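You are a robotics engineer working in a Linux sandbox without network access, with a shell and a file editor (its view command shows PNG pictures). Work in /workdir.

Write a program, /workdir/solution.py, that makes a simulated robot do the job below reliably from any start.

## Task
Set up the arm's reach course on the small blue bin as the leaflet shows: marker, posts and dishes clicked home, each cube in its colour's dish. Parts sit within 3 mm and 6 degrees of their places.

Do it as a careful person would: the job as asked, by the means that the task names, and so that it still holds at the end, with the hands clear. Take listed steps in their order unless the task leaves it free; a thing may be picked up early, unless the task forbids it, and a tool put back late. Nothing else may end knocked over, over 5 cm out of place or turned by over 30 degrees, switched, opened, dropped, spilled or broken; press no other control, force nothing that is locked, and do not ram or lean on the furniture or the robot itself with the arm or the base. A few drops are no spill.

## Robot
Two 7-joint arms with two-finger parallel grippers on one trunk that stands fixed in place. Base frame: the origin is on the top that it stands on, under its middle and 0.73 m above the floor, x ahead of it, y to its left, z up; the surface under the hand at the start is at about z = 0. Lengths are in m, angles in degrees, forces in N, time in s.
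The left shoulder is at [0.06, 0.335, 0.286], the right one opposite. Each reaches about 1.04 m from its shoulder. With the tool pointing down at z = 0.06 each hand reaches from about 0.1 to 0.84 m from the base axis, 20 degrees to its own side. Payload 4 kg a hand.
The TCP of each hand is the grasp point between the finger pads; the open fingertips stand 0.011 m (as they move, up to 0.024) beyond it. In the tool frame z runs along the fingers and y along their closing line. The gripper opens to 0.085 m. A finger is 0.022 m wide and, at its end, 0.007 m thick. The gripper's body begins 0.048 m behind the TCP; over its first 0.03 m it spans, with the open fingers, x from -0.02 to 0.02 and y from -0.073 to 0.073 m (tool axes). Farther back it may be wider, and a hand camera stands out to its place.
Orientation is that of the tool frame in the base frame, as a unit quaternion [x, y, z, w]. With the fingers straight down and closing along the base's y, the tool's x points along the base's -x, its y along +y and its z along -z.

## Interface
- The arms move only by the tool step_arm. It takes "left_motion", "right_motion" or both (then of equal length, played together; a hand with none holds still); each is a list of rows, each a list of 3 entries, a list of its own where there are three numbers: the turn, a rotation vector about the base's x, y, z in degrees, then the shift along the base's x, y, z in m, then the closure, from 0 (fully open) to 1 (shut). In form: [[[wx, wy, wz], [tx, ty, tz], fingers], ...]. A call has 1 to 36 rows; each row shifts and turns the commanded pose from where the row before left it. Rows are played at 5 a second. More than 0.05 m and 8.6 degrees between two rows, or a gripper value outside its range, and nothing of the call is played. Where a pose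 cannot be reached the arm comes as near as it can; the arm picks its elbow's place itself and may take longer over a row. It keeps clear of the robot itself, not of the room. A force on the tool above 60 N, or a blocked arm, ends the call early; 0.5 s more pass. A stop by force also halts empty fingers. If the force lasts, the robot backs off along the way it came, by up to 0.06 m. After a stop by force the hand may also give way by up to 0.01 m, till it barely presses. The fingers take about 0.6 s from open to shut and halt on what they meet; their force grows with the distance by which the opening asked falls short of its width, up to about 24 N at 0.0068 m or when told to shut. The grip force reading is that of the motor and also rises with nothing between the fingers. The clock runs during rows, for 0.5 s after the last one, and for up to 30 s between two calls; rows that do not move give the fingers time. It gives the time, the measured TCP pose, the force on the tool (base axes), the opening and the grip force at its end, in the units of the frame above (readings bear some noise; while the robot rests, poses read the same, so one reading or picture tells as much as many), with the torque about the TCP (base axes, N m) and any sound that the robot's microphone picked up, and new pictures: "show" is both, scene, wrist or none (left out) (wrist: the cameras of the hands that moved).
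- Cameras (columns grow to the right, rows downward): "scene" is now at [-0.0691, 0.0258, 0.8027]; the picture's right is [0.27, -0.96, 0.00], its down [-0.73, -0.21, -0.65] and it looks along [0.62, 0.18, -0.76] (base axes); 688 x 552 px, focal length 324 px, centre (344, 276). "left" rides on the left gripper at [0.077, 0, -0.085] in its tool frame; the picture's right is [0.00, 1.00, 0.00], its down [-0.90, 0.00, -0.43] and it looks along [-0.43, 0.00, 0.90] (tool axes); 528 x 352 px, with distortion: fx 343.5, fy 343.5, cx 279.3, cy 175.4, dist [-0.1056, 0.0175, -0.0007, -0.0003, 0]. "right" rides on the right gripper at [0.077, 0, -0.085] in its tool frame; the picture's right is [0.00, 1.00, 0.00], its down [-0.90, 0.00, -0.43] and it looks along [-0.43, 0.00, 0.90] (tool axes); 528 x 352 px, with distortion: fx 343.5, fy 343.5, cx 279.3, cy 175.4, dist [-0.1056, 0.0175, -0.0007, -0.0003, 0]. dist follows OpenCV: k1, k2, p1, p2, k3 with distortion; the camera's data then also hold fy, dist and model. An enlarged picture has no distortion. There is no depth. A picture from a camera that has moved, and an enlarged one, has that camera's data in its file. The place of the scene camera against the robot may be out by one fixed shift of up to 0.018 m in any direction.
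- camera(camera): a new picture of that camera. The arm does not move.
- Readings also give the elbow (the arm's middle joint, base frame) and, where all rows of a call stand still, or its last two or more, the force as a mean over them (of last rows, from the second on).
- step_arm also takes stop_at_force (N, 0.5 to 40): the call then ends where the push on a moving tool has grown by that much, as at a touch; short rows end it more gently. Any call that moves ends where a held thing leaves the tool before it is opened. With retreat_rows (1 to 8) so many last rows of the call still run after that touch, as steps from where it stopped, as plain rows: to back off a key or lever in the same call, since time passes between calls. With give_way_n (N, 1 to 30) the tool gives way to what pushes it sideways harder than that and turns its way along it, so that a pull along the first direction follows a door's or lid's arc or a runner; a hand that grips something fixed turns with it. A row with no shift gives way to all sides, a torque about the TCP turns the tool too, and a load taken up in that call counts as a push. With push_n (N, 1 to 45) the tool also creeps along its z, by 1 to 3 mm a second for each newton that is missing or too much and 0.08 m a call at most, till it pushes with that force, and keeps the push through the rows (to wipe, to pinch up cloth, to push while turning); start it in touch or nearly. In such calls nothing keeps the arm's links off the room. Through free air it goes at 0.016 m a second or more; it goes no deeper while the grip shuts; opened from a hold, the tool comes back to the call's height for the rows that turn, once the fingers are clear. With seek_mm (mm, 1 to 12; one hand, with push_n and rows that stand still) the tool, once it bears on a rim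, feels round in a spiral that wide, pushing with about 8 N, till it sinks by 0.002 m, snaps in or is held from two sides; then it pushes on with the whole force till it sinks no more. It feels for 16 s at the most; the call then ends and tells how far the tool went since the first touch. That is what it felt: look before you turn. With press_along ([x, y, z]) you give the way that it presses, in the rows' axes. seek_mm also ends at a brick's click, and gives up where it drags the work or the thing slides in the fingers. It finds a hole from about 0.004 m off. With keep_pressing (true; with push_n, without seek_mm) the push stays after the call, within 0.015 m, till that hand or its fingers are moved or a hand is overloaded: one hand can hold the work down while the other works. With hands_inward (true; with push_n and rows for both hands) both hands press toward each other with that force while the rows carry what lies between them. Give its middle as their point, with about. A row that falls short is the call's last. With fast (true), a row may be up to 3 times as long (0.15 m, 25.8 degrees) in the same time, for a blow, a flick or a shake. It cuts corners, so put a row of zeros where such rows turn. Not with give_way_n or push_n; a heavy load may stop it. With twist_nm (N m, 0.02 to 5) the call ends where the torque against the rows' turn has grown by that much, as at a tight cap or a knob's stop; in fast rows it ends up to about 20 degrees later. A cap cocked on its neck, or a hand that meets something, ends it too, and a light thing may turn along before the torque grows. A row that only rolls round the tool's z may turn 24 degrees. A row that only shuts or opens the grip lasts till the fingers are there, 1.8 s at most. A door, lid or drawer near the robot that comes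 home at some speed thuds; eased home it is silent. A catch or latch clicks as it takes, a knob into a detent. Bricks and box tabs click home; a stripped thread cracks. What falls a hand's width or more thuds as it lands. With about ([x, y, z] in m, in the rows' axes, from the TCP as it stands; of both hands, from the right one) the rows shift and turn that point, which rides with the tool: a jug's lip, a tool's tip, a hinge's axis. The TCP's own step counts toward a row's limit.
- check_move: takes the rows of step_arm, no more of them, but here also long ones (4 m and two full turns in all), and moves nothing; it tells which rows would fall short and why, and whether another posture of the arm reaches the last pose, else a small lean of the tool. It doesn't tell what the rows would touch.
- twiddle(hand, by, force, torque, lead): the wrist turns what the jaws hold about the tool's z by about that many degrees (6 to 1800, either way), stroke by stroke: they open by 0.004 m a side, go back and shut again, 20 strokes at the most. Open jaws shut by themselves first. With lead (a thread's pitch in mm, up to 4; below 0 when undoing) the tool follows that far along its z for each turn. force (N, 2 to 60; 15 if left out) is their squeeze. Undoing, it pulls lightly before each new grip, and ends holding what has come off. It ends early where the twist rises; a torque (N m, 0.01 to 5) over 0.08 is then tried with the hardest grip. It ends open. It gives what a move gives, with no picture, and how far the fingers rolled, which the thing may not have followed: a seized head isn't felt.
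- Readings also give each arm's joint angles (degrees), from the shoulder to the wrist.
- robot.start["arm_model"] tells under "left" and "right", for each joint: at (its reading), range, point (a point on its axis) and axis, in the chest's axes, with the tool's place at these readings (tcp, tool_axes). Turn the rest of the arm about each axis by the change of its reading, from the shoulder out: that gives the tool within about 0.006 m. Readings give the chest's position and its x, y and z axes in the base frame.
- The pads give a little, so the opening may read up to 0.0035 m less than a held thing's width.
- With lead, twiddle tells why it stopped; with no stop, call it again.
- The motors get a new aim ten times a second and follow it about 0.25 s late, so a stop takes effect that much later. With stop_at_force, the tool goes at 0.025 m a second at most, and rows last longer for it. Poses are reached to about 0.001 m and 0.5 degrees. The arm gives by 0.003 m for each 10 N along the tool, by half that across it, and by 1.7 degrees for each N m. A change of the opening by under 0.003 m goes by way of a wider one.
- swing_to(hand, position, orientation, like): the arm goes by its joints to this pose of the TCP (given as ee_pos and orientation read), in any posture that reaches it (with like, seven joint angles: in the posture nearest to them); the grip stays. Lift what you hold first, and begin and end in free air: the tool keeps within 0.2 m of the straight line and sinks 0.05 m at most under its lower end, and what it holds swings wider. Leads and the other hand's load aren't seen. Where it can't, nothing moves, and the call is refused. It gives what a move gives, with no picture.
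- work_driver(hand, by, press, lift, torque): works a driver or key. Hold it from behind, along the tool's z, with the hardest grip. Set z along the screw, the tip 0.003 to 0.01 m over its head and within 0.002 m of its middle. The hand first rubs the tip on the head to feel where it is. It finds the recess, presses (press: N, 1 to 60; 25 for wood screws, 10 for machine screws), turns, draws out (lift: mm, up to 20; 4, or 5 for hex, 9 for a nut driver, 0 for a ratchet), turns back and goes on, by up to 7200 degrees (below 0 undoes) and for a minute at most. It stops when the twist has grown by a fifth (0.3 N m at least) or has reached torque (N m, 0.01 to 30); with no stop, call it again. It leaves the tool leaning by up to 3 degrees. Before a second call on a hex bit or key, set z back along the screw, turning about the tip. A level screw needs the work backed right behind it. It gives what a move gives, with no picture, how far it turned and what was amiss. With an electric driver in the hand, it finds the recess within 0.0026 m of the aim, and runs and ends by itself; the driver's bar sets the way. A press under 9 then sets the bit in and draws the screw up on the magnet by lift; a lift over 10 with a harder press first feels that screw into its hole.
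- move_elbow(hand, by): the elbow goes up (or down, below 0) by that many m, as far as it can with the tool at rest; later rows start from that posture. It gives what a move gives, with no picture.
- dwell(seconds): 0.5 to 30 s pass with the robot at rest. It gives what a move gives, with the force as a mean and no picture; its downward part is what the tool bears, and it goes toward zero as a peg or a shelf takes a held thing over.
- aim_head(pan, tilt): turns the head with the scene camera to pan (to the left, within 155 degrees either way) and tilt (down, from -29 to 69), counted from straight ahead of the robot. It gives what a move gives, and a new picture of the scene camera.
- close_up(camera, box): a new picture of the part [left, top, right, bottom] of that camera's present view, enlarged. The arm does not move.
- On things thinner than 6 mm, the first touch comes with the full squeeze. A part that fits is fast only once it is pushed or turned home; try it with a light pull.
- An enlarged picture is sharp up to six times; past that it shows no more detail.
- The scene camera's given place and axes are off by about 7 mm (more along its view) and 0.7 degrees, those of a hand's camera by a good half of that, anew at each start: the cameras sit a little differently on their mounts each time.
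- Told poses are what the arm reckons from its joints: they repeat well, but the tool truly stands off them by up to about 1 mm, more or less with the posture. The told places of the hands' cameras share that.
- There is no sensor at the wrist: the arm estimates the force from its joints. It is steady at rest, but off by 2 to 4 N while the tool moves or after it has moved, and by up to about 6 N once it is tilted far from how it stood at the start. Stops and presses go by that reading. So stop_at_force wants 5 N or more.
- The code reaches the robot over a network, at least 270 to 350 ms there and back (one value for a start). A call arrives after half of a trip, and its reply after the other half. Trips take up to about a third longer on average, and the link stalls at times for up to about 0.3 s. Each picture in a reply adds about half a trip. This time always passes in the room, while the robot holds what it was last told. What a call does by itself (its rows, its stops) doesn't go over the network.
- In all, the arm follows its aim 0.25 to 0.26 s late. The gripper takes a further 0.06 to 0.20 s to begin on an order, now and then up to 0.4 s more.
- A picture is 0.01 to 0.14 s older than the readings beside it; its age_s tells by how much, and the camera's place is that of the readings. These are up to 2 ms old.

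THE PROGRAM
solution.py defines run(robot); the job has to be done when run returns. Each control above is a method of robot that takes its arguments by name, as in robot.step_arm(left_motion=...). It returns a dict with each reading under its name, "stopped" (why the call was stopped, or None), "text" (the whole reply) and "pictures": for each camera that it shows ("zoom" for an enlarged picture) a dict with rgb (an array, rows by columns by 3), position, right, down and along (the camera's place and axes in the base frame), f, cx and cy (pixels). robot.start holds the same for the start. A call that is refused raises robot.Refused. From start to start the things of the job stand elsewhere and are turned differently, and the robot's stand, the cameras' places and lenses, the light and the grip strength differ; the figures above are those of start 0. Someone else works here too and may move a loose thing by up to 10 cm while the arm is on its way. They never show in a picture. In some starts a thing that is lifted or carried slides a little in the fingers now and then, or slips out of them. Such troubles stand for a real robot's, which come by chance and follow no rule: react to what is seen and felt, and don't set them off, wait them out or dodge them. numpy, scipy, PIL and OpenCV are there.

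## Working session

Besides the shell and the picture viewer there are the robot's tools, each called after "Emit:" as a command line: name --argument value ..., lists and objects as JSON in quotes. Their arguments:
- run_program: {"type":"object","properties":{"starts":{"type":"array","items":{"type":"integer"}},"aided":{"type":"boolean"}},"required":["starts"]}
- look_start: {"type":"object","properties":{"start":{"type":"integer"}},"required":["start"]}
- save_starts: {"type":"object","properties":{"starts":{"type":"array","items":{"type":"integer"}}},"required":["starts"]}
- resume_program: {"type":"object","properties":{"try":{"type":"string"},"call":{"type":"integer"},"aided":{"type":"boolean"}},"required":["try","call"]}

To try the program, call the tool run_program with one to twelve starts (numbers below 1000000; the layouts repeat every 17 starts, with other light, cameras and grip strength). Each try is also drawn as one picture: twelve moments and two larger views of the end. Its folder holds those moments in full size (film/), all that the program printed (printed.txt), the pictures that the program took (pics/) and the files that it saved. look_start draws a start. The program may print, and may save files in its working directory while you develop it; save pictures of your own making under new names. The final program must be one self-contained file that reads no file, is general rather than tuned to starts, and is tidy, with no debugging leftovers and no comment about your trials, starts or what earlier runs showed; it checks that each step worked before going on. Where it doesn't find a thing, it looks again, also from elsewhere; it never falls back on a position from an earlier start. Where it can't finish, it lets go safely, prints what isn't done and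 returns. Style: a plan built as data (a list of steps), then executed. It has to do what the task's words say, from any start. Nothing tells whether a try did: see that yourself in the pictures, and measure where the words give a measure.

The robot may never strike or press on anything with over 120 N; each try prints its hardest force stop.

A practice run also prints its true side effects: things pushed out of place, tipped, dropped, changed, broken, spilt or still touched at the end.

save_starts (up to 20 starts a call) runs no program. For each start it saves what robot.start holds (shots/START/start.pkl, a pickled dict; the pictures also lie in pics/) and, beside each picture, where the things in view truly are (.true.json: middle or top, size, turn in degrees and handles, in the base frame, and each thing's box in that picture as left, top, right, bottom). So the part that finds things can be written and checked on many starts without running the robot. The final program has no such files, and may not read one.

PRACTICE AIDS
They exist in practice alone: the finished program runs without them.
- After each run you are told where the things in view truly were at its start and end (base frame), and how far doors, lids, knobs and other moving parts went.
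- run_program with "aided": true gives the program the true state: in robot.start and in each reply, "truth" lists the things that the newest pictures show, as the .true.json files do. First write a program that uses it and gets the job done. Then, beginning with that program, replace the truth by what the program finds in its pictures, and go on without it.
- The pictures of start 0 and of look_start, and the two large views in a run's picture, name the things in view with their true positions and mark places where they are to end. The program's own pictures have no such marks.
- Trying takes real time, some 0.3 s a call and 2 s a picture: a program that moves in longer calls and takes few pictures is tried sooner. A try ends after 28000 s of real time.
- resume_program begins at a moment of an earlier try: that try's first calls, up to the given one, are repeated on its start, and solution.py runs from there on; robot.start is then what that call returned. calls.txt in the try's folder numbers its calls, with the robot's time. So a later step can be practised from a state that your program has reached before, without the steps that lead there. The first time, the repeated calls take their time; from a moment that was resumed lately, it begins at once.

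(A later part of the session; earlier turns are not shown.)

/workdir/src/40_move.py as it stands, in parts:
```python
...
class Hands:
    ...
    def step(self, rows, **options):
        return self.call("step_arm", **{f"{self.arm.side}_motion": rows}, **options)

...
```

```bash
cd /workdir; cut -c1-215 runs/009_start0/log.txt | sed 's/stopped in row [0-9]* (left hand)://; s/; the commanded pose.* heard/ heard/; s/it sank and bears again, or is held from two sides/SANK/; s/step_arm //' | grep -v "look[0-9]" | head -60
```

```text
   0.0 == find the bin #0 cpu0
   8.6 == find the leaflet's stand #5 cpu1
  13.9    swing posture differs [  -6.    1.    0.   76.   18.  111. -109.] [   7.    0.   14.   76.   18.  111. -109.]
  25.4 leaflet (array([0.367, 0.423]), np.float64(34.0))
  25.4 == find the parts #11 cpu2
  63.3 calibrated left [2.4, 1.2, -1.9] [-0.11  0.38 -0.71] plate [0.5898 0.2296 0.134 ] 45.71
 128.1 parts [('post holder', 1.0, [0.42, 0.15, 0.01, 0]), ('start marker', 0.93, [0.43, 0.0, 0.02, 0]), ('yellow post', 0.86, [0.6, 0.04, 0.03, 0]), ('green post', 0.0, [0.45, 0.1, 0.04, 0]), ('orange post', 0.93, 
 128.1 == put in the start marker #44 cpu18
 128.1  move start marker left lean0 cost0.9 spare16 
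 134.9    aim ok s0.93 at[0.435, 0.001, 0.015] err[-1.4, -0.9, 0.0] tilt0.0/0 moved [2.1, -1.6, 0.0]
 140.0    aim ok s0.93 at[0.435, 0.001, 0.015] err[-0.8, -0.9, 0.0] tilt0.0/0 moved [0.6, 0.0, 0.0]
 144.7    closed 0.0316 23.9 [0.4, 1.9, 1.1]
 150.7    plate True 7 [-0.5, -1.4, -0.5] 0.01 z0.1334
 150.7    grip [0.64, 0.53, 0.58] moved [-0.3, 1.5, 0.6] [0.8, 2.1, -0.0] at[0.685, 0.197, 0.236] err[-1.4, -0.7, -0.6] tilt2.1/2
 155.6    plate True 4 [-0.6, -0.2, 0.2] 0.05 z0.1336
 155.6    grip [0.66, 0.65, 0.49] moved [-0.6, 0.6, -0.6] [-0.3, -0.6, -0.0] at[0.686, 0.197, 0.154] err[-2.2, -0.3, -0.6] tilt0.3/3
 161.7    #58 {'push_n': 20}  SANK; the comm heard snap ['[-0.0006, 0.0001, -0.0053]'] F [-1.4, 1.5, 1.8] w 0.0316
 161.7    pressed True vs goal [-0.4, -0.0, -0.9]
 165.8    plate True 10 [0.7, -0.1, 0.1] -0.06 z0.1338
 165.8    sits start marker True [0.89, 0.84] [0.0, -0.4, 0.6] at[0.687, 0.196, 0.136] err[-0.3, -1.1, 0.4] tilt0.6/1
 165.8 == put in the yellow post #61 cpu21
 165.8  move yellow post left lean-30 cost1.0 spare16 
 172.2    aim ok s0.86 at[0.597, 0.034, 0.025] err[-1.5, -0.9, -0.0] tilt0.0/0 moved [-1.6, -2.3, 0.0]
 177.4    aim ok s0.86 at[0.597, 0.033, 0.025] err[-2.2, -1.6, -0.0] tilt0.0/0 moved [-0.6, -0.7, 0.0]
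 181.9    closed 0.0149 23.2 [2.0, 2.1, 2.4]
 187.3    plate True 13 [-0.4, 1.7, -0.6] 0.03 z0.1331
 187.3    grip [0.91, 0.87, 0.89] moved [-0.6, 1.1, 1.3] [0.6, -4.8, -0.0] at[0.581, 0.129, 0.236] err[-1.4, -0.5, 0.3] tilt4.8/0
 192.1    #74 {'stop_at_force': 8}  the force on the tool changed by as much as was asked; the c heard None [] F [2.0, 2.3, 1.1] w 0.0081
 192.1 !! SETBACK the hand was stopped on its way
 206.3    #79 {'stop_at_force': 5}  the force on the tool changed by as much as was asked; the c heard None [] F [2.0, 2.2, 3.0] w 0.0081
 210.2  move yellow post left lean-0 cost0.3 spare16 
 214.7    aim REPLAN s0.92 at[0.397, -0.057, 0.025] err[-0.9, -1.6, -0.0] tilt0.0/0 moved [-4.3, -7.7, -22.4]
 214.7  move yellow post left lean0 cost0.2 spare16 
 218.9    aim ok s0.92 at[0.397, -0.056, 0.025] err[-1.2, -1.5, -0.0] tilt0.0/0 moved [-0.3, 0.1, 0.0]
 223.8    aim ok s0.92 at[0.397, -0.057, 0.025] err[-0.9, -1.7, -0.0] tilt0.0/0 moved [0.3, -0.2, 0.0]
 228.2    closed 0.0149 23.4 [0.4, 2.4, 0.7]
 233.3    plate True 12 [0.0, -0.6, 0.6] -0.03 z0.1337
 233.3    grip [0.73, 0.82, 0.73] moved [1.5, 1.0, 4.7] [0.2, -23.6, -0.0] at[0.591, 0.165, 0.242] err[2.0, -1.4, -4.1] tilt23.7/0
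 238.1    plate True 7 [0.6, -0.3, -0.2] -0.00 z0.1336
 238.1    grip [0.76, 0.78, 0.71] moved [1.0, -0.3, 0.7] [-0.7, -1.5, -0.0] at[0.592, 0.164, 0.164] err[3.6, -1.6, -3.8] tilt1.5/24
 257.9    #98 {'push_n': 20} None heard None ['[-0.004, -0.0074, -0.0029]'] F [6.1, 0.8, 9.1] w 0.0149
 257.9    pressed False vs goal [-2.1, -8.7, 3.7]
 264.2    plate True 14 [1.1, -9.8, 0.0] 1.43 z0.1336
 264.2    grip [0.72, 0.75, 0.72] moved [-0.7, -0.6, -0.7] [-0.1, 1.1, -0.0] at[0.56, 0.155, 0.24] err[3.7, 0.4, -3.3] tilt1.1/25
 269.4    plate True 9 [-0.3, 0.1, 0.2] -0.02 z0.1338
 269.4    grip [0.75, 0.71, 0.72] moved [-0.0, 0.0, -0.3] [0.4, -0.8, 0.0] at[0.594, 0.155, 0.165] err[3.6, 1.3, -2.6] tilt1.0/24
 289.1    #105 {'push_n': 24} None heard None ['[-0.0073, -0.0077, -0.0044]'] F [5.3, -2.0, 6.8] w 0.0149
 289.1    pressed False vs goal [-5.0, -7.1, 2.6]
 293.3    plate True 13 [-0.5, -5.5, -0.5] 1.13 z0.1333
 293.3    sits yellow post False [0.66, 0.69] [2.3, -0.0, 5.3] at[0.597, 0.149, 0.146] err[-2.4, 0.2, -9.7] tilt5.3/11
 304.3    plate True 9 [-0.5, -0.3, 0.6] -0.00 z0.1339
 304.3    sits yellow post False [0.83, 0.81] [1.5, -0.1, 5.5] at[0.595, 0.149, 0.147] err[-4.1, 0.1, -9.2] tilt5.5/11
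 304.3 !! SETBACK the yellow post is not home
 304.3  move yellow post left lean-0 cost0.6 spare16 
 314.6    aim ok s0.94 at[0.595, 0.149, 0.149] err[-3.6, -0.1, -6.5] tilt11.5/11 moved [0.7, -0.2, 2.7]
 319.7    aim REPLAN s0.94 at[0.596, 0.149, 0.148] err[-2.9, -0.1, -7.8] tilt19.9/11 moved [1.0, 0.0, -1.4]
 322.5  move yellow post left lean20 cost0.5 spare16 
 326.0    aim ok s0.94 at[0.594, 0.148, 0.148] err[-4.9, -0.7, -8.0] tilt27.1/11 moved [-1.7, -0.5, -0.2]
 332.2    aim ok s0.94 at[0.597, 0.149, 0.148] err[-1.6, -0.1, -8.0] tilt27.1/11 moved [3.2, 0.5, 0.0]
 336.6    closed 0.0149 23.9 [-0.8, 2.5, 0.5]
```

```bash
cd /workdir && ls runs && wc -l src/* && cat src/10_head.py
```

```text
002_start1
003_start0
004_start0
004_start13
004_start6
005_start14
006_start14
007_start0
008_start19
008_start20
008_start21
008_start22
008_start24
008_start25
009_start0
009_start12
009_start2
009_start6
  342 src/10_head.py
  395 src/20_see.py
  301 src/30_plan.py
  132 src/40_move.py
  447 src/50_job.py
  119 src/90_dev.py
 1736 total
"""Sets up the reach course on the small blue bin.

The job is a list of steps (build_plan) that Job carries out. Every part is found by fitting its shape
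to the hand camera's pictures, and is checked after the grip, over its place and after the release.
Poses are 4 x 4 matrices in the base frame; a part's own frame has its origin in the middle of its
lower end and z along its axis. Lengths are in m.
"""
import itertools
from collections import namedtuple

import cv2
import numpy as np
from scipy.optimize import least_squares
from scipy.sparse.csgraph import dijkstra
from scipy.spatial import Delaunay
from scipy.spatial.distance import cdist
from scipy.spatial.transform import Rotation

# The leaflet's course: (column, row) of each hole, counted from the plate's middle by a reader who has
# the yellow stripe nearest. Columns grow to the right, rows away from the stripe.
MARKER_HOLE = (1, -2)
POST_HOLES = {"yellow": (-1, -1), "green": (1, 0), "orange": (-1, 1), "pink": (0, 2)}

# The kit's measures.
PITCH = np.array([0.045, 0.046])
HOLES = np.array([[i * PITCH[0], j * PITCH[1], 0] for i in range(-1, 2) for j in range(-2, 3)])
PLATE_TOP, RIM_TOP, LID_FLOOR, HOLDER_TOP = 0.133, 0.128, 0.117, 0.018
BIN_HALF, PLATE_HALF, STRIPE_ROW = (0.111, 0.165), (0.066, 0.121), -0.111
PEG, PIN, DISH_FLOOR, CUBE = 0.012, 0.008, 0.017, 0.031
POST_BODY = {"yellow": 0.030, "green": 0.044, "orange": 0.058, "pink": 0.072}
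LEAFLET_HALF, LEAFLET_DEPTH, LEAFLET_TOP, LEAFLET_LEAN = 0.21, 0.195, 0.268, np.radians(27)

# Colours: hue and its tolerance (degrees), and the saturations at which a pixel begins to count,
# counts in full, and is too strong to count.
Colour = namedtuple("Colour", "hue tolerance faint full strong")
PLASTIC = {"yellow": Colour(50, 15, 0.25, 0.50, 2), "green": Colour(135, 32, 0.18, 0.38, 2),
           "orange": Colour(23, 14, 0.42, 0.60, 2), "pink": Colour(325, 30, 0.15, 0.32, 2)}
PAPER = {"yellow": Colour(55, 20, 0.10, 0.24, 0.68), "green": Colour(130, 40, 0.06, 0.15, 0.52),
         "orange": Colour(25, 16, 0.12, 0.26, 0.68), "pink": Colour(330, 32, 0.08, 0.20, 2)}
WOOD, BLUE, WHITE = Colour(30, 16, 0.12, 0.24, 0.58), Colour(203, 20, 0.35, 0.55, 2), None

# The hand, in the tool frame.
FULL_OPENING, FINGER_HALF = 0.0853, 0.011
CAMERA_PLACE = np.array([0.077, 0, -0.085])
CAMERA_AXES = np.array([[0, 1, 0], [-0.9025, 0, -0.4307], [-0.4307, 0, 0.9025]]).T
TOOL_DOWN = np.diag([-1.0, 1.0, -1.0])
UP = np.array([0.0, 0.0, 1.0])

# The way to and from a part, how far the fingers open to let it go, and the tool's greatest lean (degrees).
LIFT, BACK, LET_GO, STEEPEST = 0.025, 0.075, 0.011, 70

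# Ways to grip: how much wider than the part the fingers open, how much higher than usual they take it, and
# by how many degrees they are turned and rolled against it. A skew grip only serves to fetch a part out of a corner.
Style = namedtuple("Style", "spare higher twist roll")
SQUARE_STYLES = [Style(0.016, 0, 0, 0), Style(0.009, 0.004, 0, 0)]
SKEW_STYLES = [Style(0.020, 0.003, twist, roll) for twist in (0, -10, 10, -20, 20) for roll in (0, -10, 10, -20, 20)][1:]

# Scores of a sighting: enough to follow a known part, to take it for found, and to stop looking for it.
FOLLOWED, FOUND, SURE = 0.30, 0.42, 0.60


class Setback(Exception):
    """An attempt that did not work out and may be tried again."""


# ---------------------------------------------------------------- geometry

def unit(vector):
    vector = np.asarray(vector, float)
    return vector / np.maximum(np.linalg.norm(vector, axis=-1, keepdims=True), 1e-12)


def wrap(angle):
    return (angle + np.pi) % (2 * np.pi) - np.pi


def ramp(value, low, high):
    return np.clip((value - low) / (high - low), 0, 1)


def make_pose(rotation=np.eye(3), place=(0, 0, 0)):
    rotation, place = np.asarray(rotation, float), np.asarray(place, float)
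    pose = np.zeros(np.broadcast_shapes(rotation.shape[:-2], place.shape[:-1]) + (4, 4))
    pose[..., :3, :3], pose[..., :3, 3], pose[..., 3, 3] = rotation, place, 1
    return pose


def turn(axis, angle):
    """Rotation matrices about 'x', 'y' or 'z' for angles (radians) of any shape."""
    angle = np.asarray(angle, float)
    vectors = angle.reshape(-1, 1) * np.eye(3)["xyz".index(axis)]
    return Rotation.from_rotvec(vectors).as_matrix().reshape(angle.shape + (3, 3))


def level_pose(x, y, z, yaw):
    return make_pose(turn("z", yaw), np.stack(np.broadcast_arrays(x, y, z), -1))


def yaw_of(pose):
    return np.arctan2(pose[..., 1, 0], pose[..., 0, 0])


def tilt_of(pose):
    return np.degrees(np.arccos(np.clip(pose[..., 2, 2], -1, 1)))


def shifted(pose, by):
    return make_pose(pose[..., :3, :3], pose[..., :3, 3] + by)


def to_world(pose, points):
    """Points of a frame in the base frame; several poses give one set of points each."""
    place = pose[..., :3, 3] if pose.ndim == 2 else pose[..., None, :3, 3]
    return np.asarray(points) @ pose[..., :3, :3].swapaxes(-1, -2) + place


def to_local(pose, points):
    return (np.asarray(points) - pose[:3, 3]) @ pose[:3, :3]


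def beyond(*excesses):
    """The signed distance from a shape, given how far points lie past its faces in square directions."""
    return np.sqrt(sum(np.maximum(excess, 0) ** 2 for excess in excesses)) + np.minimum(np.maximum.reduce(excesses), 0)


class Round:
    """Cylinders (bottom, top, radius) on one axis. The second is the body, with rings drawn on its top."""

    def __init__(self, *cylinders, rings=()):
        self.cylinders, self.rings = cylinders, rings
        self.low, self.high, self.radius = cylinders[min(1, len(cylinders) - 1)]
        self.middle = np.array([0, 0, (self.low + self.high) / 2])
        self.height = cylinders[-1][1]
        self.spins = np.radians(np.arange(0, 360, 15))

    def distance(self, points):
        radial = np.hypot(points[..., 0], points[..., 1])
        return np.minimum.reduce([beyond(radial - radius, np.abs(points[..., 2] - (low + high) / 2) - (high - low) / 2)
                                  for low, high, radius in self.cylinders])

    def edges(self, eye):
        """Points on the edges as seen from eye, the edges' directions, and which belong to the body."""
        found = []
        circles = [(z, radius, index == 1) for index, (low, high, radius) in enumerate(self.cylinders)
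                   for z in (low, high) if index == 1 or z in (0, self.height)]
        for z, radius, body in circles + [(self.high, radius, True) for radius in self.rings]:
            for angle in np.linspace(0, 2 * np.pi, int(10 + 1300 * radius), endpoint=False):
                cos, sin = np.cos(angle), np.sin(angle)
                found.append((radius * cos, radius * sin, z, -sin, cos, 0, body))
        for index, (low, high, radius) in enumerate(self.cylinders):
            if np.hypot(*eye[:2]) > radius:
                half = np.arccos(radius / np.hypot(*eye[:2]))
                for angle in np.arctan2(eye[1], eye[0]) + np.array([-half, half]):
                    found += [(radius * np.cos(angle), radius * np.sin(angle), z, 0, 0, 1, index == 1)
                              for z in np.arange(low + 0.0015, high - 0.001, 0.0025)]
        found = np.array(found)
        return found[:, :3], found[:, 3:6], found[:, 6] > 0


class Block:
    """A box that stands on its origin."""

    def __init__(self, half_x, half_y, height):
        self.half = np.array([half_x, half_y, height / 2])
        self.low, self.high, self.radius, self.height = 0.0, height, half_x, height
        self.middle = np.array([0, 0, height / 2])
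        self.spins = np.radians(np.arange(0, 360, 90))

    def distance(self, points):
        return beyond(*(np.abs(points[..., k] - self.middle[k]) - self.half[k] for k in range(3)))

    def edges(self, eye):
        points, directions = [], []
        for axis in range(3):
            for signs in itertools.product((-1, 1), repeat=2):
                for along in np.linspace(-0.75, 0.75, int(5 + 120 * self.half[axis])):
                    points.append(np.insert(np.array(signs, float), axis, along) * self.half + self.middle)
                    directions.append(np.eye(3)[axis])
        return np.array(points), np.array(directions), np.ones(len(points), bool)


class Balls:
    def __init__(self, centres, radii):
        self.centres, self.radii = centres, radii

    def distance(self, points):
        return (cdist(points.reshape(-1, 3), self.centres) - self.radii).min(1).reshape(points.shape[:-1])


class Tub:
    """The bin: rounded, narrower below, with a rim round its lid and a latch at each end."""

    @staticmethod
    def distance(points):
        x, y, z = np.abs(points[..., 0]), np.abs(points[..., 1]), points[..., 2]
        outside = beyond(x - BIN_HALF[0] + 0.035, y - BIN_HALF[1] + 0.035) - 0.035
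        return np.minimum.reduce([beyond(outside + 0.004 + 0.014 * ramp(z, 0.1, 0), z - LID_FLOOR),
                                  beyond(np.abs(outside + 0.01) - 0.01, np.abs(z - RIM_TOP + 0.012) - 0.012),
                                  beyond(x - 0.04, y - BIN_HALF[1] - 0.012, np.abs(z - 0.105) - 0.012)])


class Easel:
    """The leaflet on its stand: x along its lower edge, y from that edge to the back."""

    @staticmethod
    def distance(points):
        x, y, z = np.moveaxis(points, -1, 0)
        face = z * np.sin(LEAFLET_LEAN) - y * np.cos(LEAFLET_LEAN)
        return np.maximum.reduce([face, np.abs(x) - LEAFLET_HALF, y - LEAFLET_DEPTH, z - LEAFLET_TOP])

    @staticmethod
    def on_sheet(spots):
        across, up = np.moveaxis(np.asarray(spots, float), -1, 0)
        return np.stack([across, up * np.sin(LEAFLET_LEAN), up * np.cos(LEAFLET_LEAN)], -1)


class Part:
    """A thing on the table. A part of the course also knows what carries it, and where."""

    def __init__(self, name, kind, shape, colour, base=None, seat=(0, 0, 0)):
        self.name, self.kind, self.shape, self.colour = name, kind, shape, colour
        self.base, self.seat = base, np.array(seat, float)
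        self.width = 2 * shape.radius
        self.pegged = kind in ("marker", "post")
        self.entry = PEG if self.pegged else PIN
        self.pose = None
        self.score = 0.0
        self.last_place = None
        self.ruled_out = []
        self.clicked = False
        self.home = False

    @property
    def middle(self):
        return to_world(self.pose, self.shape.middle)

    def lose(self, last_pose):
        self.last_place = to_world(last_pose, self.shape.middle)
        self.pose, self.score, self.clicked, self.home = None, 0.0, False, False


def build_kit():
    """The course's parts by name, in the order of the leaflet's steps, the low ones first."""
    peg = (0, PEG, 0.005)
    marker = Round(peg, (PEG, 0.030, 0.016), rings=(0.0112, 0.0051))
    dish = Round((0, 0.014, 0.011), (0.014, 0.024, 0.0265), rings=(0.0235,))
    cube = Block(CUBE / 2, CUBE / 2, CUBE)
    posts, dishes, cubes = [], [], []
    for colour, hole in POST_HOLES.items():
        top = PEG + POST_BODY[colour]
        post = Round(peg, (PEG, top, 0.0075), (top, top + PIN, 0.004))
        posts.append(Part(f"{colour} post", "post", post, PLASTIC[colour], None, (*PITCH * hole, -PEG)))
        dishes.append(Part(f"{colour} dish", "dish", dish, PLASTIC[colour], posts[-1], (0, 0, top)))
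        cubes.append(Part(f"{colour} cube", "cube", cube, PAPER[colour], dishes[-1], (0, 0, DISH_FLOOR)))
    first = Part("start marker", "marker", marker, WHITE, None, (*PITCH * MARKER_HOLE, -PEG))
    return {part.name: part for part in [first] + posts + dishes + cubes}


# Margin is the least gap that the hand keeps; the fingertips may come that near a floor without cost.
Obstacle = namedtuple("Obstacle", "shape pose margin floor")
TABLE = Obstacle(Block(3, 3, 0.5), make_pose(place=(0, 0, -0.5)), 0.001, True)
LOW_AIR = Obstacle(Block(3, 3, 0.555), make_pose(place=(0, 0, -0.5)), 0, False)
UNSEEN = Obstacle(Block(3, 3, 0.5 + LEAFLET_TOP), make_pose(place=(0, 0, -0.5)), 0, False)
STAND = [Obstacle(Block(0.095, 0.035, 0.125), make_pose(place=(-0.03, 0, 0)), 0.005, False),
         Obstacle(Block(0.055, 0.055, 0.07), np.eye(4), 0.003, False),
         Obstacle(Block(0.03, 0.018, 0.68), make_pose(turn("y", -0.19), (0, 0, 0.1)), 0.010, False),
         Obstacle(Block(0.09, 0.09, 0.22), make_pose(place=(-0.10, 0, 0.70)), 0.015, False)]


class World:
    """What is known of the room."""

    def __init__(self, parts):
        self.parts = parts
        self.plate = None
        self.leaflet = None
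        self.holder = Part("post holder", "holder", Block(0.024, 0.140, HOLDER_TOP), WOOD)
        self.arm_bases = []
        self.idle_arm = None
        self.stay_high = True
        self.table_spots = []

    def move_plate(self, pose):
        """Takes a new pose of the plate; what sits on it goes along."""
        for part in self.parts.values():
            if part.home:
                part.pose = pose @ np.linalg.inv(self.plate) @ part.pose
        self.plate = pose

    def goal(self, part):
        base = self.plate if part.base is None else part.base.pose
        return make_pose(self.plate[:3, :3], to_world(base, part.seat))

    def offset(self, part):
        """How far the part is from its place: across, upward and in tilt (degrees)."""
        shift = part.middle - to_world(self.goal(part), part.shape.middle)
        return np.hypot(*shift[:2]), shift[2], tilt_of(part.pose)

    def fixtures(self, without=None):
        """The obstacles that stay where they are: the robot's stand, the bin, the leaflet and the course so far."""
        found = STAND + self.arm_bases
        if self.leaflet is not None:
            found.append(Obstacle(Easel, self.leaflet, 0.008, False))
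        if self.plate is not None:
            foot = shifted(self.plate, -UP * self.plate[2, 3])
            found.append(Obstacle(Block(*PLATE_HALF, self.plate[2, 3]), foot, 0.001, True))
            found.append(Obstacle(Tub, foot, 0.001, False))
        for part in [self.holder] + [part for part in self.parts.values() if part.home]:
            if part.pose is not None and part is not without:
                carries = part is self.holder or (without is not None and part is without.base)
                found.append(Obstacle(part.shape, part.pose, 0.001 if carries else 0.002, carries))
        return found

    def obstacles(self, without=None):
        """All that the working arm has to keep clear of."""
        loose = [Obstacle(part.shape, part.pose, 0.002, False) for part in self.parts.values()
                 if part.pose is not None and not part.home and part is not without]
        return [UNSEEN if self.stay_high else TABLE, self.idle_arm] + self.fixtures(without) + loose

    def floor(self, points):
        """The height of what lies under the points."""
        points = np.asarray(points, float)
        height = np.zeros(points.shape[:-1])
        tiers = [(self.holder.pose, self.holder.shape.half[:2], HOLDER_TOP),
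                 (self.plate, BIN_HALF, LID_FLOOR), (self.plate, PLATE_HALF, PLATE_TOP)]
        for pose, half, top in tiers:
            if pose is not None:
                height = np.where((np.abs(to_local(pose, points)[..., :2]) < half).all(-1), top, height)
        return height


def gap(obstacles, points):
    return np.minimum.reduce([item.shape.distance(to_local(item.pose, points)) for item in obstacles])


def hidden(obstacles, points, eye, depth=0.001):
    """Whether an obstacle stands between each of the points and the eye."""
    steps = np.concatenate([np.arange(0.0005, 0.03, 0.004), np.arange(0.03, 0.35, 0.012)])
    steps = np.minimum(steps, np.linalg.norm(eye - points, axis=-1)[..., None])
    lines = points[..., None, :] + steps[..., None] * unit(eye - points)[..., None, :]
    return (gap(obstacles, lines) < -depth).any(-1)
```

```bash
cd /workdir && cat src/20_see.py
```

```text
# ---------------------------------------------------------------- seeing

def sample(image, pixels):
    """The image's values at pixel places of any shape."""
    flat = np.float32(pixels).reshape(-1, 2)
    padded = np.resize(flat, (-(-len(flat) // 1024), 1024, 2))
    values = cv2.remap(image, padded, None, cv2.INTER_LINEAR, borderMode=cv2.BORDER_REPLICATE)
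    return values.reshape((-1,) + image.shape[2:])[:len(flat)].reshape(pixels.shape[:-1] + image.shape[2:])


def blur(image, sigma):
    """Gaussian blur; a wide one is done at a smaller size."""
    if sigma < 8:
        return cv2.GaussianBlur(image, (0, 0), sigma)
    small = cv2.resize(image, None, fx=3 / sigma, fy=3 / sigma, interpolation=cv2.INTER_AREA)
    return cv2.resize(cv2.GaussianBlur(small, (0, 0), 3), image.shape[1::-1], interpolation=cv2.INTER_LINEAR)


def peaks(image, apart, least, most):
    """The (column, row) of the highest local maxima, the highest first."""
    size = int(apart) * 2 + 1
    rows, columns = np.nonzero((image >= cv2.dilate(image, np.ones((size, size)))) & (image > least))
    found = []
    for k in np.argsort(-image[rows, columns])[:50 * most]:
        if all(np.hypot(columns[k] - column, rows[k] - row) > apart for column, row in found):
            found.append((columns[k], rows[k]))
    return np.array(found[:most], int).reshape(-1, 2)


def grey_balance(rgb):
    """The colour cast, from the nearly grey pixels."""
    pixels = rgb[::3, ::3].reshape(-1, 3) + 4.0
    top = pixels.max(1)
    grey = pixels[(pixels.min(1) > 0.72 * top) & (top > 55) & (top < 245)]
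    return np.median(grey / grey.mean(1, keepdims=True), 0) if len(grey) > 200 else np.ones(3)


class View:
    """A picture and its camera. Mount is the camera's true offset (shift, turn) from its told pose."""

    def __init__(self, picture, mount=np.zeros(6), cast=None):
        self.cast = grey_balance(picture["rgb"]) if cast is None else cast
        self.rgb = np.float32((picture["rgb"] + 4.0) / self.cast)
        self.size = np.array(self.rgb.shape[1::-1])
        self.focal = picture["f"]
        self.centre = np.array([picture["cx"], picture["cy"]])
        self.lens = np.array(picture.get("dist", np.zeros(5)), float)
        self.told = make_pose(np.stack([picture[k] for k in ("right", "down", "along")], 1), picture["position"])
        self.hsv = cv2.cvtColor(blur(self.rgb, 0.7), cv2.COLOR_RGB2HSV)
        self.set_mount(mount)

    def set_mount(self, mount):
        self.camera = self.told @ make_pose(Rotation.from_rotvec(mount[3:]).as_matrix(), mount[:3])
        self.eye = self.camera[:3, 3]

    def project(self, points):
        x, y, depth = np.moveaxis(to_local(self.camera, points), -1, 0)
        depth = np.maximum(depth, 1e-3)
        x, y = x / depth, y / depth
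        k1, k2, p1, p2 = self.lens[:4]
        square = np.minimum(x * x + y * y, 2.5)
        radial = 1 + square * (k1 + k2 * square)
        return np.stack([x * radial + 2 * p1 * x * y + p2 * (square + 2 * x * x),
                         y * radial + 2 * p2 * x * y + p1 * (square + 2 * y * y)], -1) * self.focal + self.centre

    def on_level(self, pixels, height):
        """Where the pixels' rays meet a level plane."""
        flat = (np.reshape(pixels, (-1, 1, 2)) - self.centre) / self.focal
        flat = cv2.undistortPoints(flat, np.eye(3), self.lens)[:, 0]
        rays = np.column_stack([flat, np.ones(len(flat))]) @ self.camera[:3, :3].T
        points = self.eye + rays * ((height - self.eye[2]) / np.minimum(rays[:, 2], -1e-3))[:, None]
        return points.reshape(np.shape(pixels)[:-1] + (3,))

    def shows(self, pixels, border=2):
        return ((pixels >= border) & (pixels <= self.size - 1 - border)).all(-1)

    def scale(self, point):
        """Pixels for each m at a point."""
        return self.focal / max(to_local(self.camera, point)[2], 0.05)

    def likeness(self, colour, scale):
        """How much each pixel looks like the colour, from 0 to 1. White is what outshines its surroundings."""
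        hue, saturation, value = np.moveaxis(self.hsv, -1, 0)
        if colour is WHITE:
            shrink = min(1.0, 400 / scale)
            small = cv2.resize(np.uint8(np.minimum(value, 255)), None, fx=shrink, fy=shrink, interpolation=cv2.INTER_AREA)
            around = cv2.resize(cv2.medianBlur(small, int(0.04 * scale * shrink) * 2 + 1), value.shape[::-1]) + 1.0
            white = np.float32(ramp(value / around, 1.03, 1.25) * ramp(saturation, 0.24, 0.13))
            disc = cv2.getStructuringElement(cv2.MORPH_ELLIPSE, (int(0.0045 * scale) * 2 + 1,) * 2)
            return cv2.morphologyEx(white, cv2.MORPH_CLOSE, disc)
        off = (hue - colour.hue + 180) % 360 - 180
        return (ramp(np.abs(off), 1.5 * colour.tolerance, 0.6 * colour.tolerance) * ramp(value, 14, 26)
                * ramp(saturation, colour.faint, colour.full) * ramp(saturation, colour.strong + 0.1, colour.strong))


def find_rings(view, around, half):
    """The middles of the plate's ringed holes within half (x, y) of a level pose, as pixels of the view."""
    step = max(0.0003, 0.6 / view.scale(around[:3, 3]))
    x, y = np.meshgrid(*(np.arange(-h, h, step) for h in half))
    pixels = view.project(to_world(around, np.stack([x, y, 0 * x], -1)))
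    flat = sample(np.ascontiguousarray(view.rgb.min(2)), pixels)
    reach = int(0.0105 / step)
    radius = np.hypot(*np.mgrid[-reach:reach + 1, -reach:reach + 1]) * step
    ring = np.float32(ramp(radius, 0.0050, 0.0060) - 0.7 * ramp(radius, 0.0075, 0.0085))
    match = cv2.matchTemplate(flat, ring, cv2.TM_CCOEFF_NORMED)
    whole = cv2.erode(np.uint8(view.shows(pixels)), np.uint8(radius < 0.009))[reach:-reach, reach:-reach]
    found = []
    for column, row in peaks(match * whole, 0.015 / step, 0.68, 25):
        patch = match[max(row - 1, 0):row + 2, max(column - 1, 0):column + 2]
        if patch.shape == (3, 3):
            fine = [(line[0] - line[2]) / min(2 * (line[0] - 2 * line[1] + line[2]), -1e-9)
                    for line in (patch[1], patch[:, 1])]
            found.append([*((np.array([column, row]) + np.clip(fine, -1, 1) + reach) * step - half), 0])
    return view.project(to_world(around, np.reshape(found, (-1, 3))))


def find_plate(view, near):
    """The plate's pose from its holes and its stripe, or None."""
    pixels = find_rings(view, level_pose(*near[:2], PLATE_TOP, 0), np.array([0.24, 0.24]))
    if len(pixels) < 7:
        return None
    rings = view.on_level(pixels, PLATE_TOP)
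    yellow = view.likeness(PLASTIC["yellow"], 1)
    stripe = np.array([[x, STRIPE_ROW, 0] for x in np.linspace(-0.05, 0.05, 9)])
    best, best_score = None, 0
    for ring, hole in itertools.product(rings[:8], HOLES):
        rotations = turn("z", np.radians(np.arange(0, 360, 2)))
        poses = make_pose(rotations, ring - rotations @ hole)
        misses = np.linalg.norm(to_world(poses, HOLES)[:, :, None] - rings, axis=-1).min(2)
        holes = ramp(misses, 0.012, 0.002).sum(1)
        striped = sample(yellow, view.project(to_world(poses, stripe))).mean(1)
        scores = np.where((holes > 6) & (striped > 0.25), holes + 3 * striped, 0)
        if scores.max() > best_score:
            best, best_score = poses[scores.argmax()], scores.max()
    return best


def match_holes(view, plate):
    """The holes (plate frame) that the view shows and their pixels, given the plate's pose within 2 cm."""
    pixels = find_rings(view, plate, np.array([0.080, 0.127]))
    if not len(pixels):
        return HOLES[:0], pixels
    rings = to_local(plate, view.on_level(pixels, plate[2, 3]))
    holes = HOLES[cdist(rings, HOLES).argmin(1)]
    offsets = rings - holes
    agree = np.linalg.norm(offsets - np.median(offsets, 0), axis=1) < 0.006
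    return holes[agree], pixels[agree]


def adjust(sightings, plate, mount=None):
    """Fits the plate's pose to (view, holes, pixels) sightings; with a mount given, that as well."""
    def misfit(values):
        pose = level_pose(*values[:4])
        errors = [[(values[2] - PLATE_TOP) / 0.001, (values[3] - yaw_of(plate)) / 0.05]]
        if mount is not None:
            errors.append(values[4:] / np.repeat([0.01, 0.02], 3))
        for view, holes, pixels in sightings:
            if mount is not None:
                view.set_mount(values[4:])
            errors.append((view.project(to_world(pose, holes)) - pixels).ravel() / 0.4)
        return np.concatenate(errors)

    start = np.concatenate([plate[:3, 3], [yaw_of(plate)], [] if mount is None else mount])
    values = least_squares(misfit, start, loss="soft_l1", x_scale=0.001).x
    return level_pose(*values[:4]), values[4:], 0.4 * np.median(np.abs(misfit(values)))


def find_leaflet(view):
    """The leaflet's pose and a score, from its three black drawings of the plate."""
    drawings = [(-0.133, 0.194, -0.21), (0.001, 0.062, -0.21), (0.136, 0.067, 0.0)]
    inner = [(x, y, 0) for x in (-0.018, 0, 0.018) for y in (-0.024, -0.008, 0.012, 0.032)]
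    outer = [(x, y, 0) for x in (-0.041, 0.041) for y in (-0.034, -0.012, 0.010, 0.034)]
    dark, bright = (Easel.on_sheet([to_world(level_pose(x, y, 0, lean), spots)[:, :2] for x, y, lean in drawings])
                    for spots in (inner, outer))
    light = np.log(view.rgb.mean(2))
    smooth = blur(light, 1.5)

    def score(values):
        poses = level_pose(values[:, 0], values[:, 1], 0, values[:, 2])
        total = 0
        for inside, outside in zip(dark, bright):
            pixels = view.project(to_world(poses, np.concatenate([inside, outside])))
            shade = sample(smooth, pixels)
            low, high = shade[:, :len(inside)], shade[:, len(inside):]
            contrast = high.mean(1) - low.mean(1) - high.std(1) - 0.5 * low.std(1)
            total = total + np.tanh(np.maximum(contrast, 0)) * view.shows(pixels).all(1)
        return total * (((view.eye - poses[:, :3, 3]) * poses[:, :3, 1]).sum(1) < 0)

    size = 0.022 * view.focal / 0.5
    yaws = np.radians(np.arange(0, 360, 4))
    guesses = [np.zeros((1, 3))]
    for pixel in peaks(blur(light, 2 * size) - blur(light, 0.6 * size), size, 0.08, 25):
        for middle in dark.mean(1):
            places = view.on_level(pixel, middle[2]) - turn("z", yaws) @ middle
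            guesses.append(np.column_stack([places[:, :2], yaws]))
    guesses = np.concatenate(guesses)
    random = np.random.default_rng(0)
    for spread in (0.012, 0.008, 0.005, 0.003, 0.002):
        kept = guesses[np.argsort(-score(guesses))[:25]]
        guesses = np.concatenate([kept] + [kept + random.normal(0, spread, kept.shape) * (1, 1, 6) for _ in range(60)])
    scores = score(guesses)
    x, y, yaw = guesses[scores.argmax()]
    return level_pose(x, y, 0, yaw), scores.max()


# Score tells how well the shape fits; alone, how fully it shows and how well its colour ends at its outline.
Sighting = namedtuple("Sighting", "pose score alone")
Outline = namedtuple("Outline", "points normals rim")


class Fitter:
    """Fits a part's shape to a view: by its colour's outline first, then by the edges."""

    # Brightness and two colour differences, the latter weighted up since shadows have none.
    CHANNELS = np.float32([[0.33, 0.34, 0.33], [1.2, -1.2, 0], [0.6, 0.6, -1.2]])

    def __init__(self, view, part, near, obstacles=()):
        self.view, self.part, self.obstacles = view, part, obstacles
        self.scale = view.scale(near)
        self.like = np.float32(view.likeness(part.colour, self.scale))
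        self.channels = blur(view.rgb @ self.CHANNELS.T, 0.7)
        self.random = np.random.default_rng(0)

    def outline(self, pose):
        """The visible edge points, their normals in the picture, and which lie on the body's rim."""
        shape, view = self.part.shape, self.view
        eye = to_local(pose, view.eye)
        points, directions, body = shape.edges(eye)
        pixels = view.project(to_world(pose, points))
        along = unit(view.project(to_world(pose, points + 1e-4 * directions)) - pixels)
        normals = along[:, ::-1] * (1, -1)
        normals *= np.where(((pixels - pixels[body].mean(0)) * normals).sum(1) < 0, -1, 1)[:, None]
        beyond = (normals @ pixels[body].T).max(1) - (normals * pixels).sum(1)
        seen = ~hidden([Obstacle(shape, np.eye(4), 0, False)], points, eye, 0.0001) & view.shows(pixels)
        return Outline(points[seen], normals[seen], (body & (beyond < 0.0004 * self.scale))[seen])

    def uncovered(self, pose):
        outline = self.outline(pose)
        if not self.obstacles or not len(outline.points):
            return outline
        clear = ~hidden(self.obstacles, to_world(pose, outline.points), self.view.eye, 0.0015)
        return Outline(*(values[clear] for values in outline))

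    def contrast(self, pixels, normals, step):
        ahead, behind = (sample(self.channels, pixels + sign * step * normals) for sign in (1, -1))
        return np.linalg.norm(ahead - behind, axis=-1) / (ahead[..., 0] + behind[..., 0] + 30) * 2

    def colour_step(self, pixels, outline, step):
        """The mean likeness just inside the body's rim, and just outside it."""
        pixels, normals = pixels[..., outline.rim, :], outline.normals[outline.rim]
        inward = min(step, 0.6 * self.part.shape.radius * self.scale)
        return [sample(self.like, pixels + np.multiply.outer(np.array([0.4, 1.0]) * far, normals).reshape(
            (2,) + (1,) * (pixels.ndim - 2) + normals.shape)).mean((0, -1)) for far in (-inward, step)]

    def fit(self, start, spread, axes=np.eye(3), pivot=None, give_up=0.2):
        """The best pose near start. Spread is how far it may be off: shifts (m), then turns (degrees)."""
        pivot = self.part.shape.middle if pivot is None else pivot
        spread = np.array(spread) * np.repeat([1, np.pi / 180], 3)
        basis = np.diag(spread)[spread > 0]

        def posed(values):
            change = np.atleast_2d(values) @ basis
            rotations = Rotation.from_rotvec(change[:, 3:] @ axes.T).as_matrix() @ start[:3, :3]
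            return make_pose(rotations, to_world(start, pivot) + change[:, :3] @ axes.T - rotations @ pivot)

        values, scatter = np.zeros(len(basis)), np.eye(len(basis))
        for step, edge_weight in ((0.006, 0), (0.004, 0), (0.0025, 0.5), (0.0015, 1), (0.001, 1), (0.0006, 1)):
            outline = (self.outline if step > 0.003 else self.uncovered)(posed(values)[0])
            if outline.rim.sum() < 8:
                return Sighting(start, 0.0, 0.0)
            trials = self.random.multivariate_normal(values, scatter, 70 * len(basis))
            pixels = self.view.project(to_world(posed(trials), outline.points))
            inside, outside = self.colour_step(pixels, outline, max(step, 0.0012) * self.scale + 1)
            scores = inside - outside
            if edge_weight:
                contrast = self.contrast(pixels, outline.normals, max(0.6 * step * self.scale, 1))
                scores = scores + edge_weight * (contrast / (contrast + 0.15)).mean(1)
            if step == 0.004 and scores.max() < give_up:
                return Sighting(start, 0.0, 0.0)
            best = trials[np.argsort(0.003 * (trials ** 2).sum(1) - scores)[:7 * len(basis)]]
            values, scatter = best.mean(0), 1.3 * np.cov(best.T) + 0.08 * scatter

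        for reach in (0.0010, 0.0007, 0.0005):
            outline = self.uncovered(posed(values)[0])
            if outline.rim.sum() < 8:
                return Sighting(start, 0.0, 0.0)
            pixels = self.view.project(to_world(posed(np.vstack([values, values + 1e-3 * np.eye(len(basis))])),
                                                outline.points))
            slopes = ((pixels[1:] - pixels[0]) * outline.normals).sum(-1).T / 1e-3
            offsets, strength = self.nearest_edges(pixels[0], outline.normals, reach * self.scale + 1.5)
            noise = 0.0002 * self.scale + 0.3
            change = np.zeros(len(basis))
            for _ in range(5):
                weights = strength / (1 + ((offsets - slopes @ change) / noise) ** 2) / (2 * noise ** 2)
                change = np.linalg.solve(slopes.T * weights @ slopes + np.eye(len(basis)),
                                         slopes.T * weights @ offsets - values)
            values = values + change
        tolerance = (0.0009 if self.part.kind in ("cube", "holder") else 0.0004) * self.scale + 0.6
        support = np.mean(strength * (np.abs(offsets - slopes @ change) < tolerance))
        pose = posed(values)[0]
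        rim, normals = pixels[0][outline.rim], outline.normals[outline.rim]
        middle = self.view.project(to_world(pose, self.part.shape.middle))
        inside = np.mean([sample(self.like, rim + share * (middle - rim)) for share in (0.2, 0.4, 0.65)], 0)
        outside = np.mean([sample(self.like, rim + (far * self.scale + 1.5) * normals) for far in (0.002, 0.005)], 0)
        ending = ramp(outside / (inside.mean() + 1e-6), 0.7, 0.3).mean()
        share = len(outline.points) / max(len(self.outline(pose).points), 1)
        whole = self.view.shows(self.view.project(to_world(pose, self.part.shape.edges(UP)[0]))).mean()
        return Sighting(pose, support * ramp(inside.mean(), -0.1, 0.7) * ramp(share * whole, 0.2, 0.5),
                        ramp(share * whole, 0.3, 0.75) * ramp(ending, 0.4, 0.85))

    def nearest_edges(self, pixels, normals, reach):
        """For each pixel the offset of the clearest edge along its normal, and how clear that is (0 to 1)."""
        steps = np.linspace(-reach, reach, 21)
        probes = pixels[:, None] + steps[:, None] * normals[:, None]
        ahead, behind = (sample(self.channels, probes + sign * normals[:, None]) for sign in (1, -1))
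        profile = np.linalg.norm(ahead - behind, axis=-1)
        before, middle, after = profile[:, :-2], profile[:, 1:-1], profile[:, 2:]
        crest = np.sqrt(middle) * (middle >= before) * (middle >= after) * (1 - 0.5 * (steps[1:-1] / reach) ** 2)
        pick = np.arange(len(pixels)), crest.argmax(1)
        fine = (before - after)[pick] / np.minimum(2 * (before - 2 * middle + after)[pick], -1e-6)
        contrast = 2 * middle[pick] / ((ahead + behind)[:, 1:-1, 0][pick] + 30)
        offsets = steps[1:-1][pick[1]] + np.clip(fine, -0.5, 0.5) * (steps[1] - steps[0])
        return offsets, ramp(contrast, 0.03, 0.10) * (crest[pick] > 0)


def resting_tilt(part):
    """The tilt of a round part that lies on its side."""
    return np.radians(40 if part.kind == "dish" else 90)


def resting_pose(shape, rotation, spot):
    """The pose of a shape that touches the floor in this orientation, with its middle over a spot on it."""
    height = -((shape.edges(UP)[0] - shape.middle) @ rotation[2]).min()
    return make_pose(rotation, spot + height * UP - rotation @ shape.middle)


def resting_rotations(part, upright):
    if isinstance(part.shape, Block):
        yaws = np.arange(0, 180, 15) if part.kind == "holder" else np.arange(0, 90, 30)
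        return list(turn("z", np.radians(yaws))) if upright else []
    if upright:
        return [np.eye(3)]
    lying = turn("z", np.radians(np.arange(0, 360, 45))) @ turn("y", resting_tilt(part))
    return [*lying] if part.kind == "post" else [*lying, turn("y", np.pi)]


def slide_fit(fitter, pose, across, along, turns):
    """Fits a part that rests on something level: it may only slide and turn on that."""
    symmetric = isinstance(fitter.part.shape, Round) and abs(pose[2, 2]) > 0.99
    return fitter.fit(pose, (across, along, 0, 0, 0, 0 if symmetric else turns), axes=turn("z", yaw_of(pose)))


def spot(view, world, part, obstacles):
    """The best sighting of a loose part anywhere in a view."""
    shape, holder = part.shape, part is world.holder
    fitter = Fitter(view, part, view.on_level(view.size / 2, 0.03), obstacles)
    size = min(shape.radius, 0.02) * fitter.scale
    pixels = peaks(blur(fitter.like, 0.6 * size) - 0.7 * blur(fitter.like, 2.0 * size), 1.5 * size, 0.12, 14)
    best = Sighting(None, 0.0, 0.0)
    for upright in (True, False):
        groups = []
        for pixel, floor in itertools.product(pixels, (0,) if holder else (0, HOLDER_TOP, LID_FLOOR, PLATE_TOP)):
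            sunk = PEG * (part.pegged and upright and floor in (HOLDER_TOP, PLATE_TOP))
            middle = view.on_level(pixel, floor + shape.middle[2] - sunk if upright else floor + shape.radius)
            on_stripe = floor == PLATE_TOP and to_local(world.plate, middle)[1] < STRIPE_ROW + 0.014
            if ((world.floor(middle) == floor or holder) and np.linalg.norm(middle - world.plate[:3, 3]) < 0.6
                    and not (on_stripe and part.name.startswith("yellow")) and not hidden(obstacles, middle, view.eye)
                    and all(np.linalg.norm(middle - place) > 0.03 for place in part.ruled_out)):
                groups.append([resting_pose(shape, rotation, np.append(middle[:2], floor - sunk))
                               for rotation in resting_rotations(part, upright)])
        for start in itertools.chain(*groups[:3]):
            seen = slide_fit(fitter, start, *((0.005, 0.04, 8) if holder else (0.005, 0.005, 20)))
            seen = seen._replace(score=seen.score * seen.alone * (1 if upright else 0.9))
            best = max(best, seen, key=lambda sighting: sighting.score)
        if best.score > SURE:
            break
    return best


def follow(view, part, obstacles):
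    """A new sighting of a part near its known pose; None if the view doesn't show that place well."""
    corners = to_world(part.pose, part.shape.edges(UP)[0][::4])
    if (view.shows(view.project(corners)) & ~hidden(obstacles, corners, view.eye, 0.007)).mean() < 0.6:
        return None
    fitter = Fitter(view, part, part.middle, obstacles)
    if part.middle[2] > PLATE_TOP and abs(part.pose[2, 2]) > 0.9:
        return free_fit(fitter, part.pose, 0.002, 4)
    return slide_fit(fitter, part.pose, 0.004, 0.004, 6)


def free_fit(fitter, pose, shift, tilt):
    """Fits a part that may be off in every way."""
    spin = tilt if isinstance(fitter.part.shape, Block) else 0
    return fitter.fit(pose, (shift, shift, shift, tilt, tilt, spin), axes=pose[:3, :3])
```

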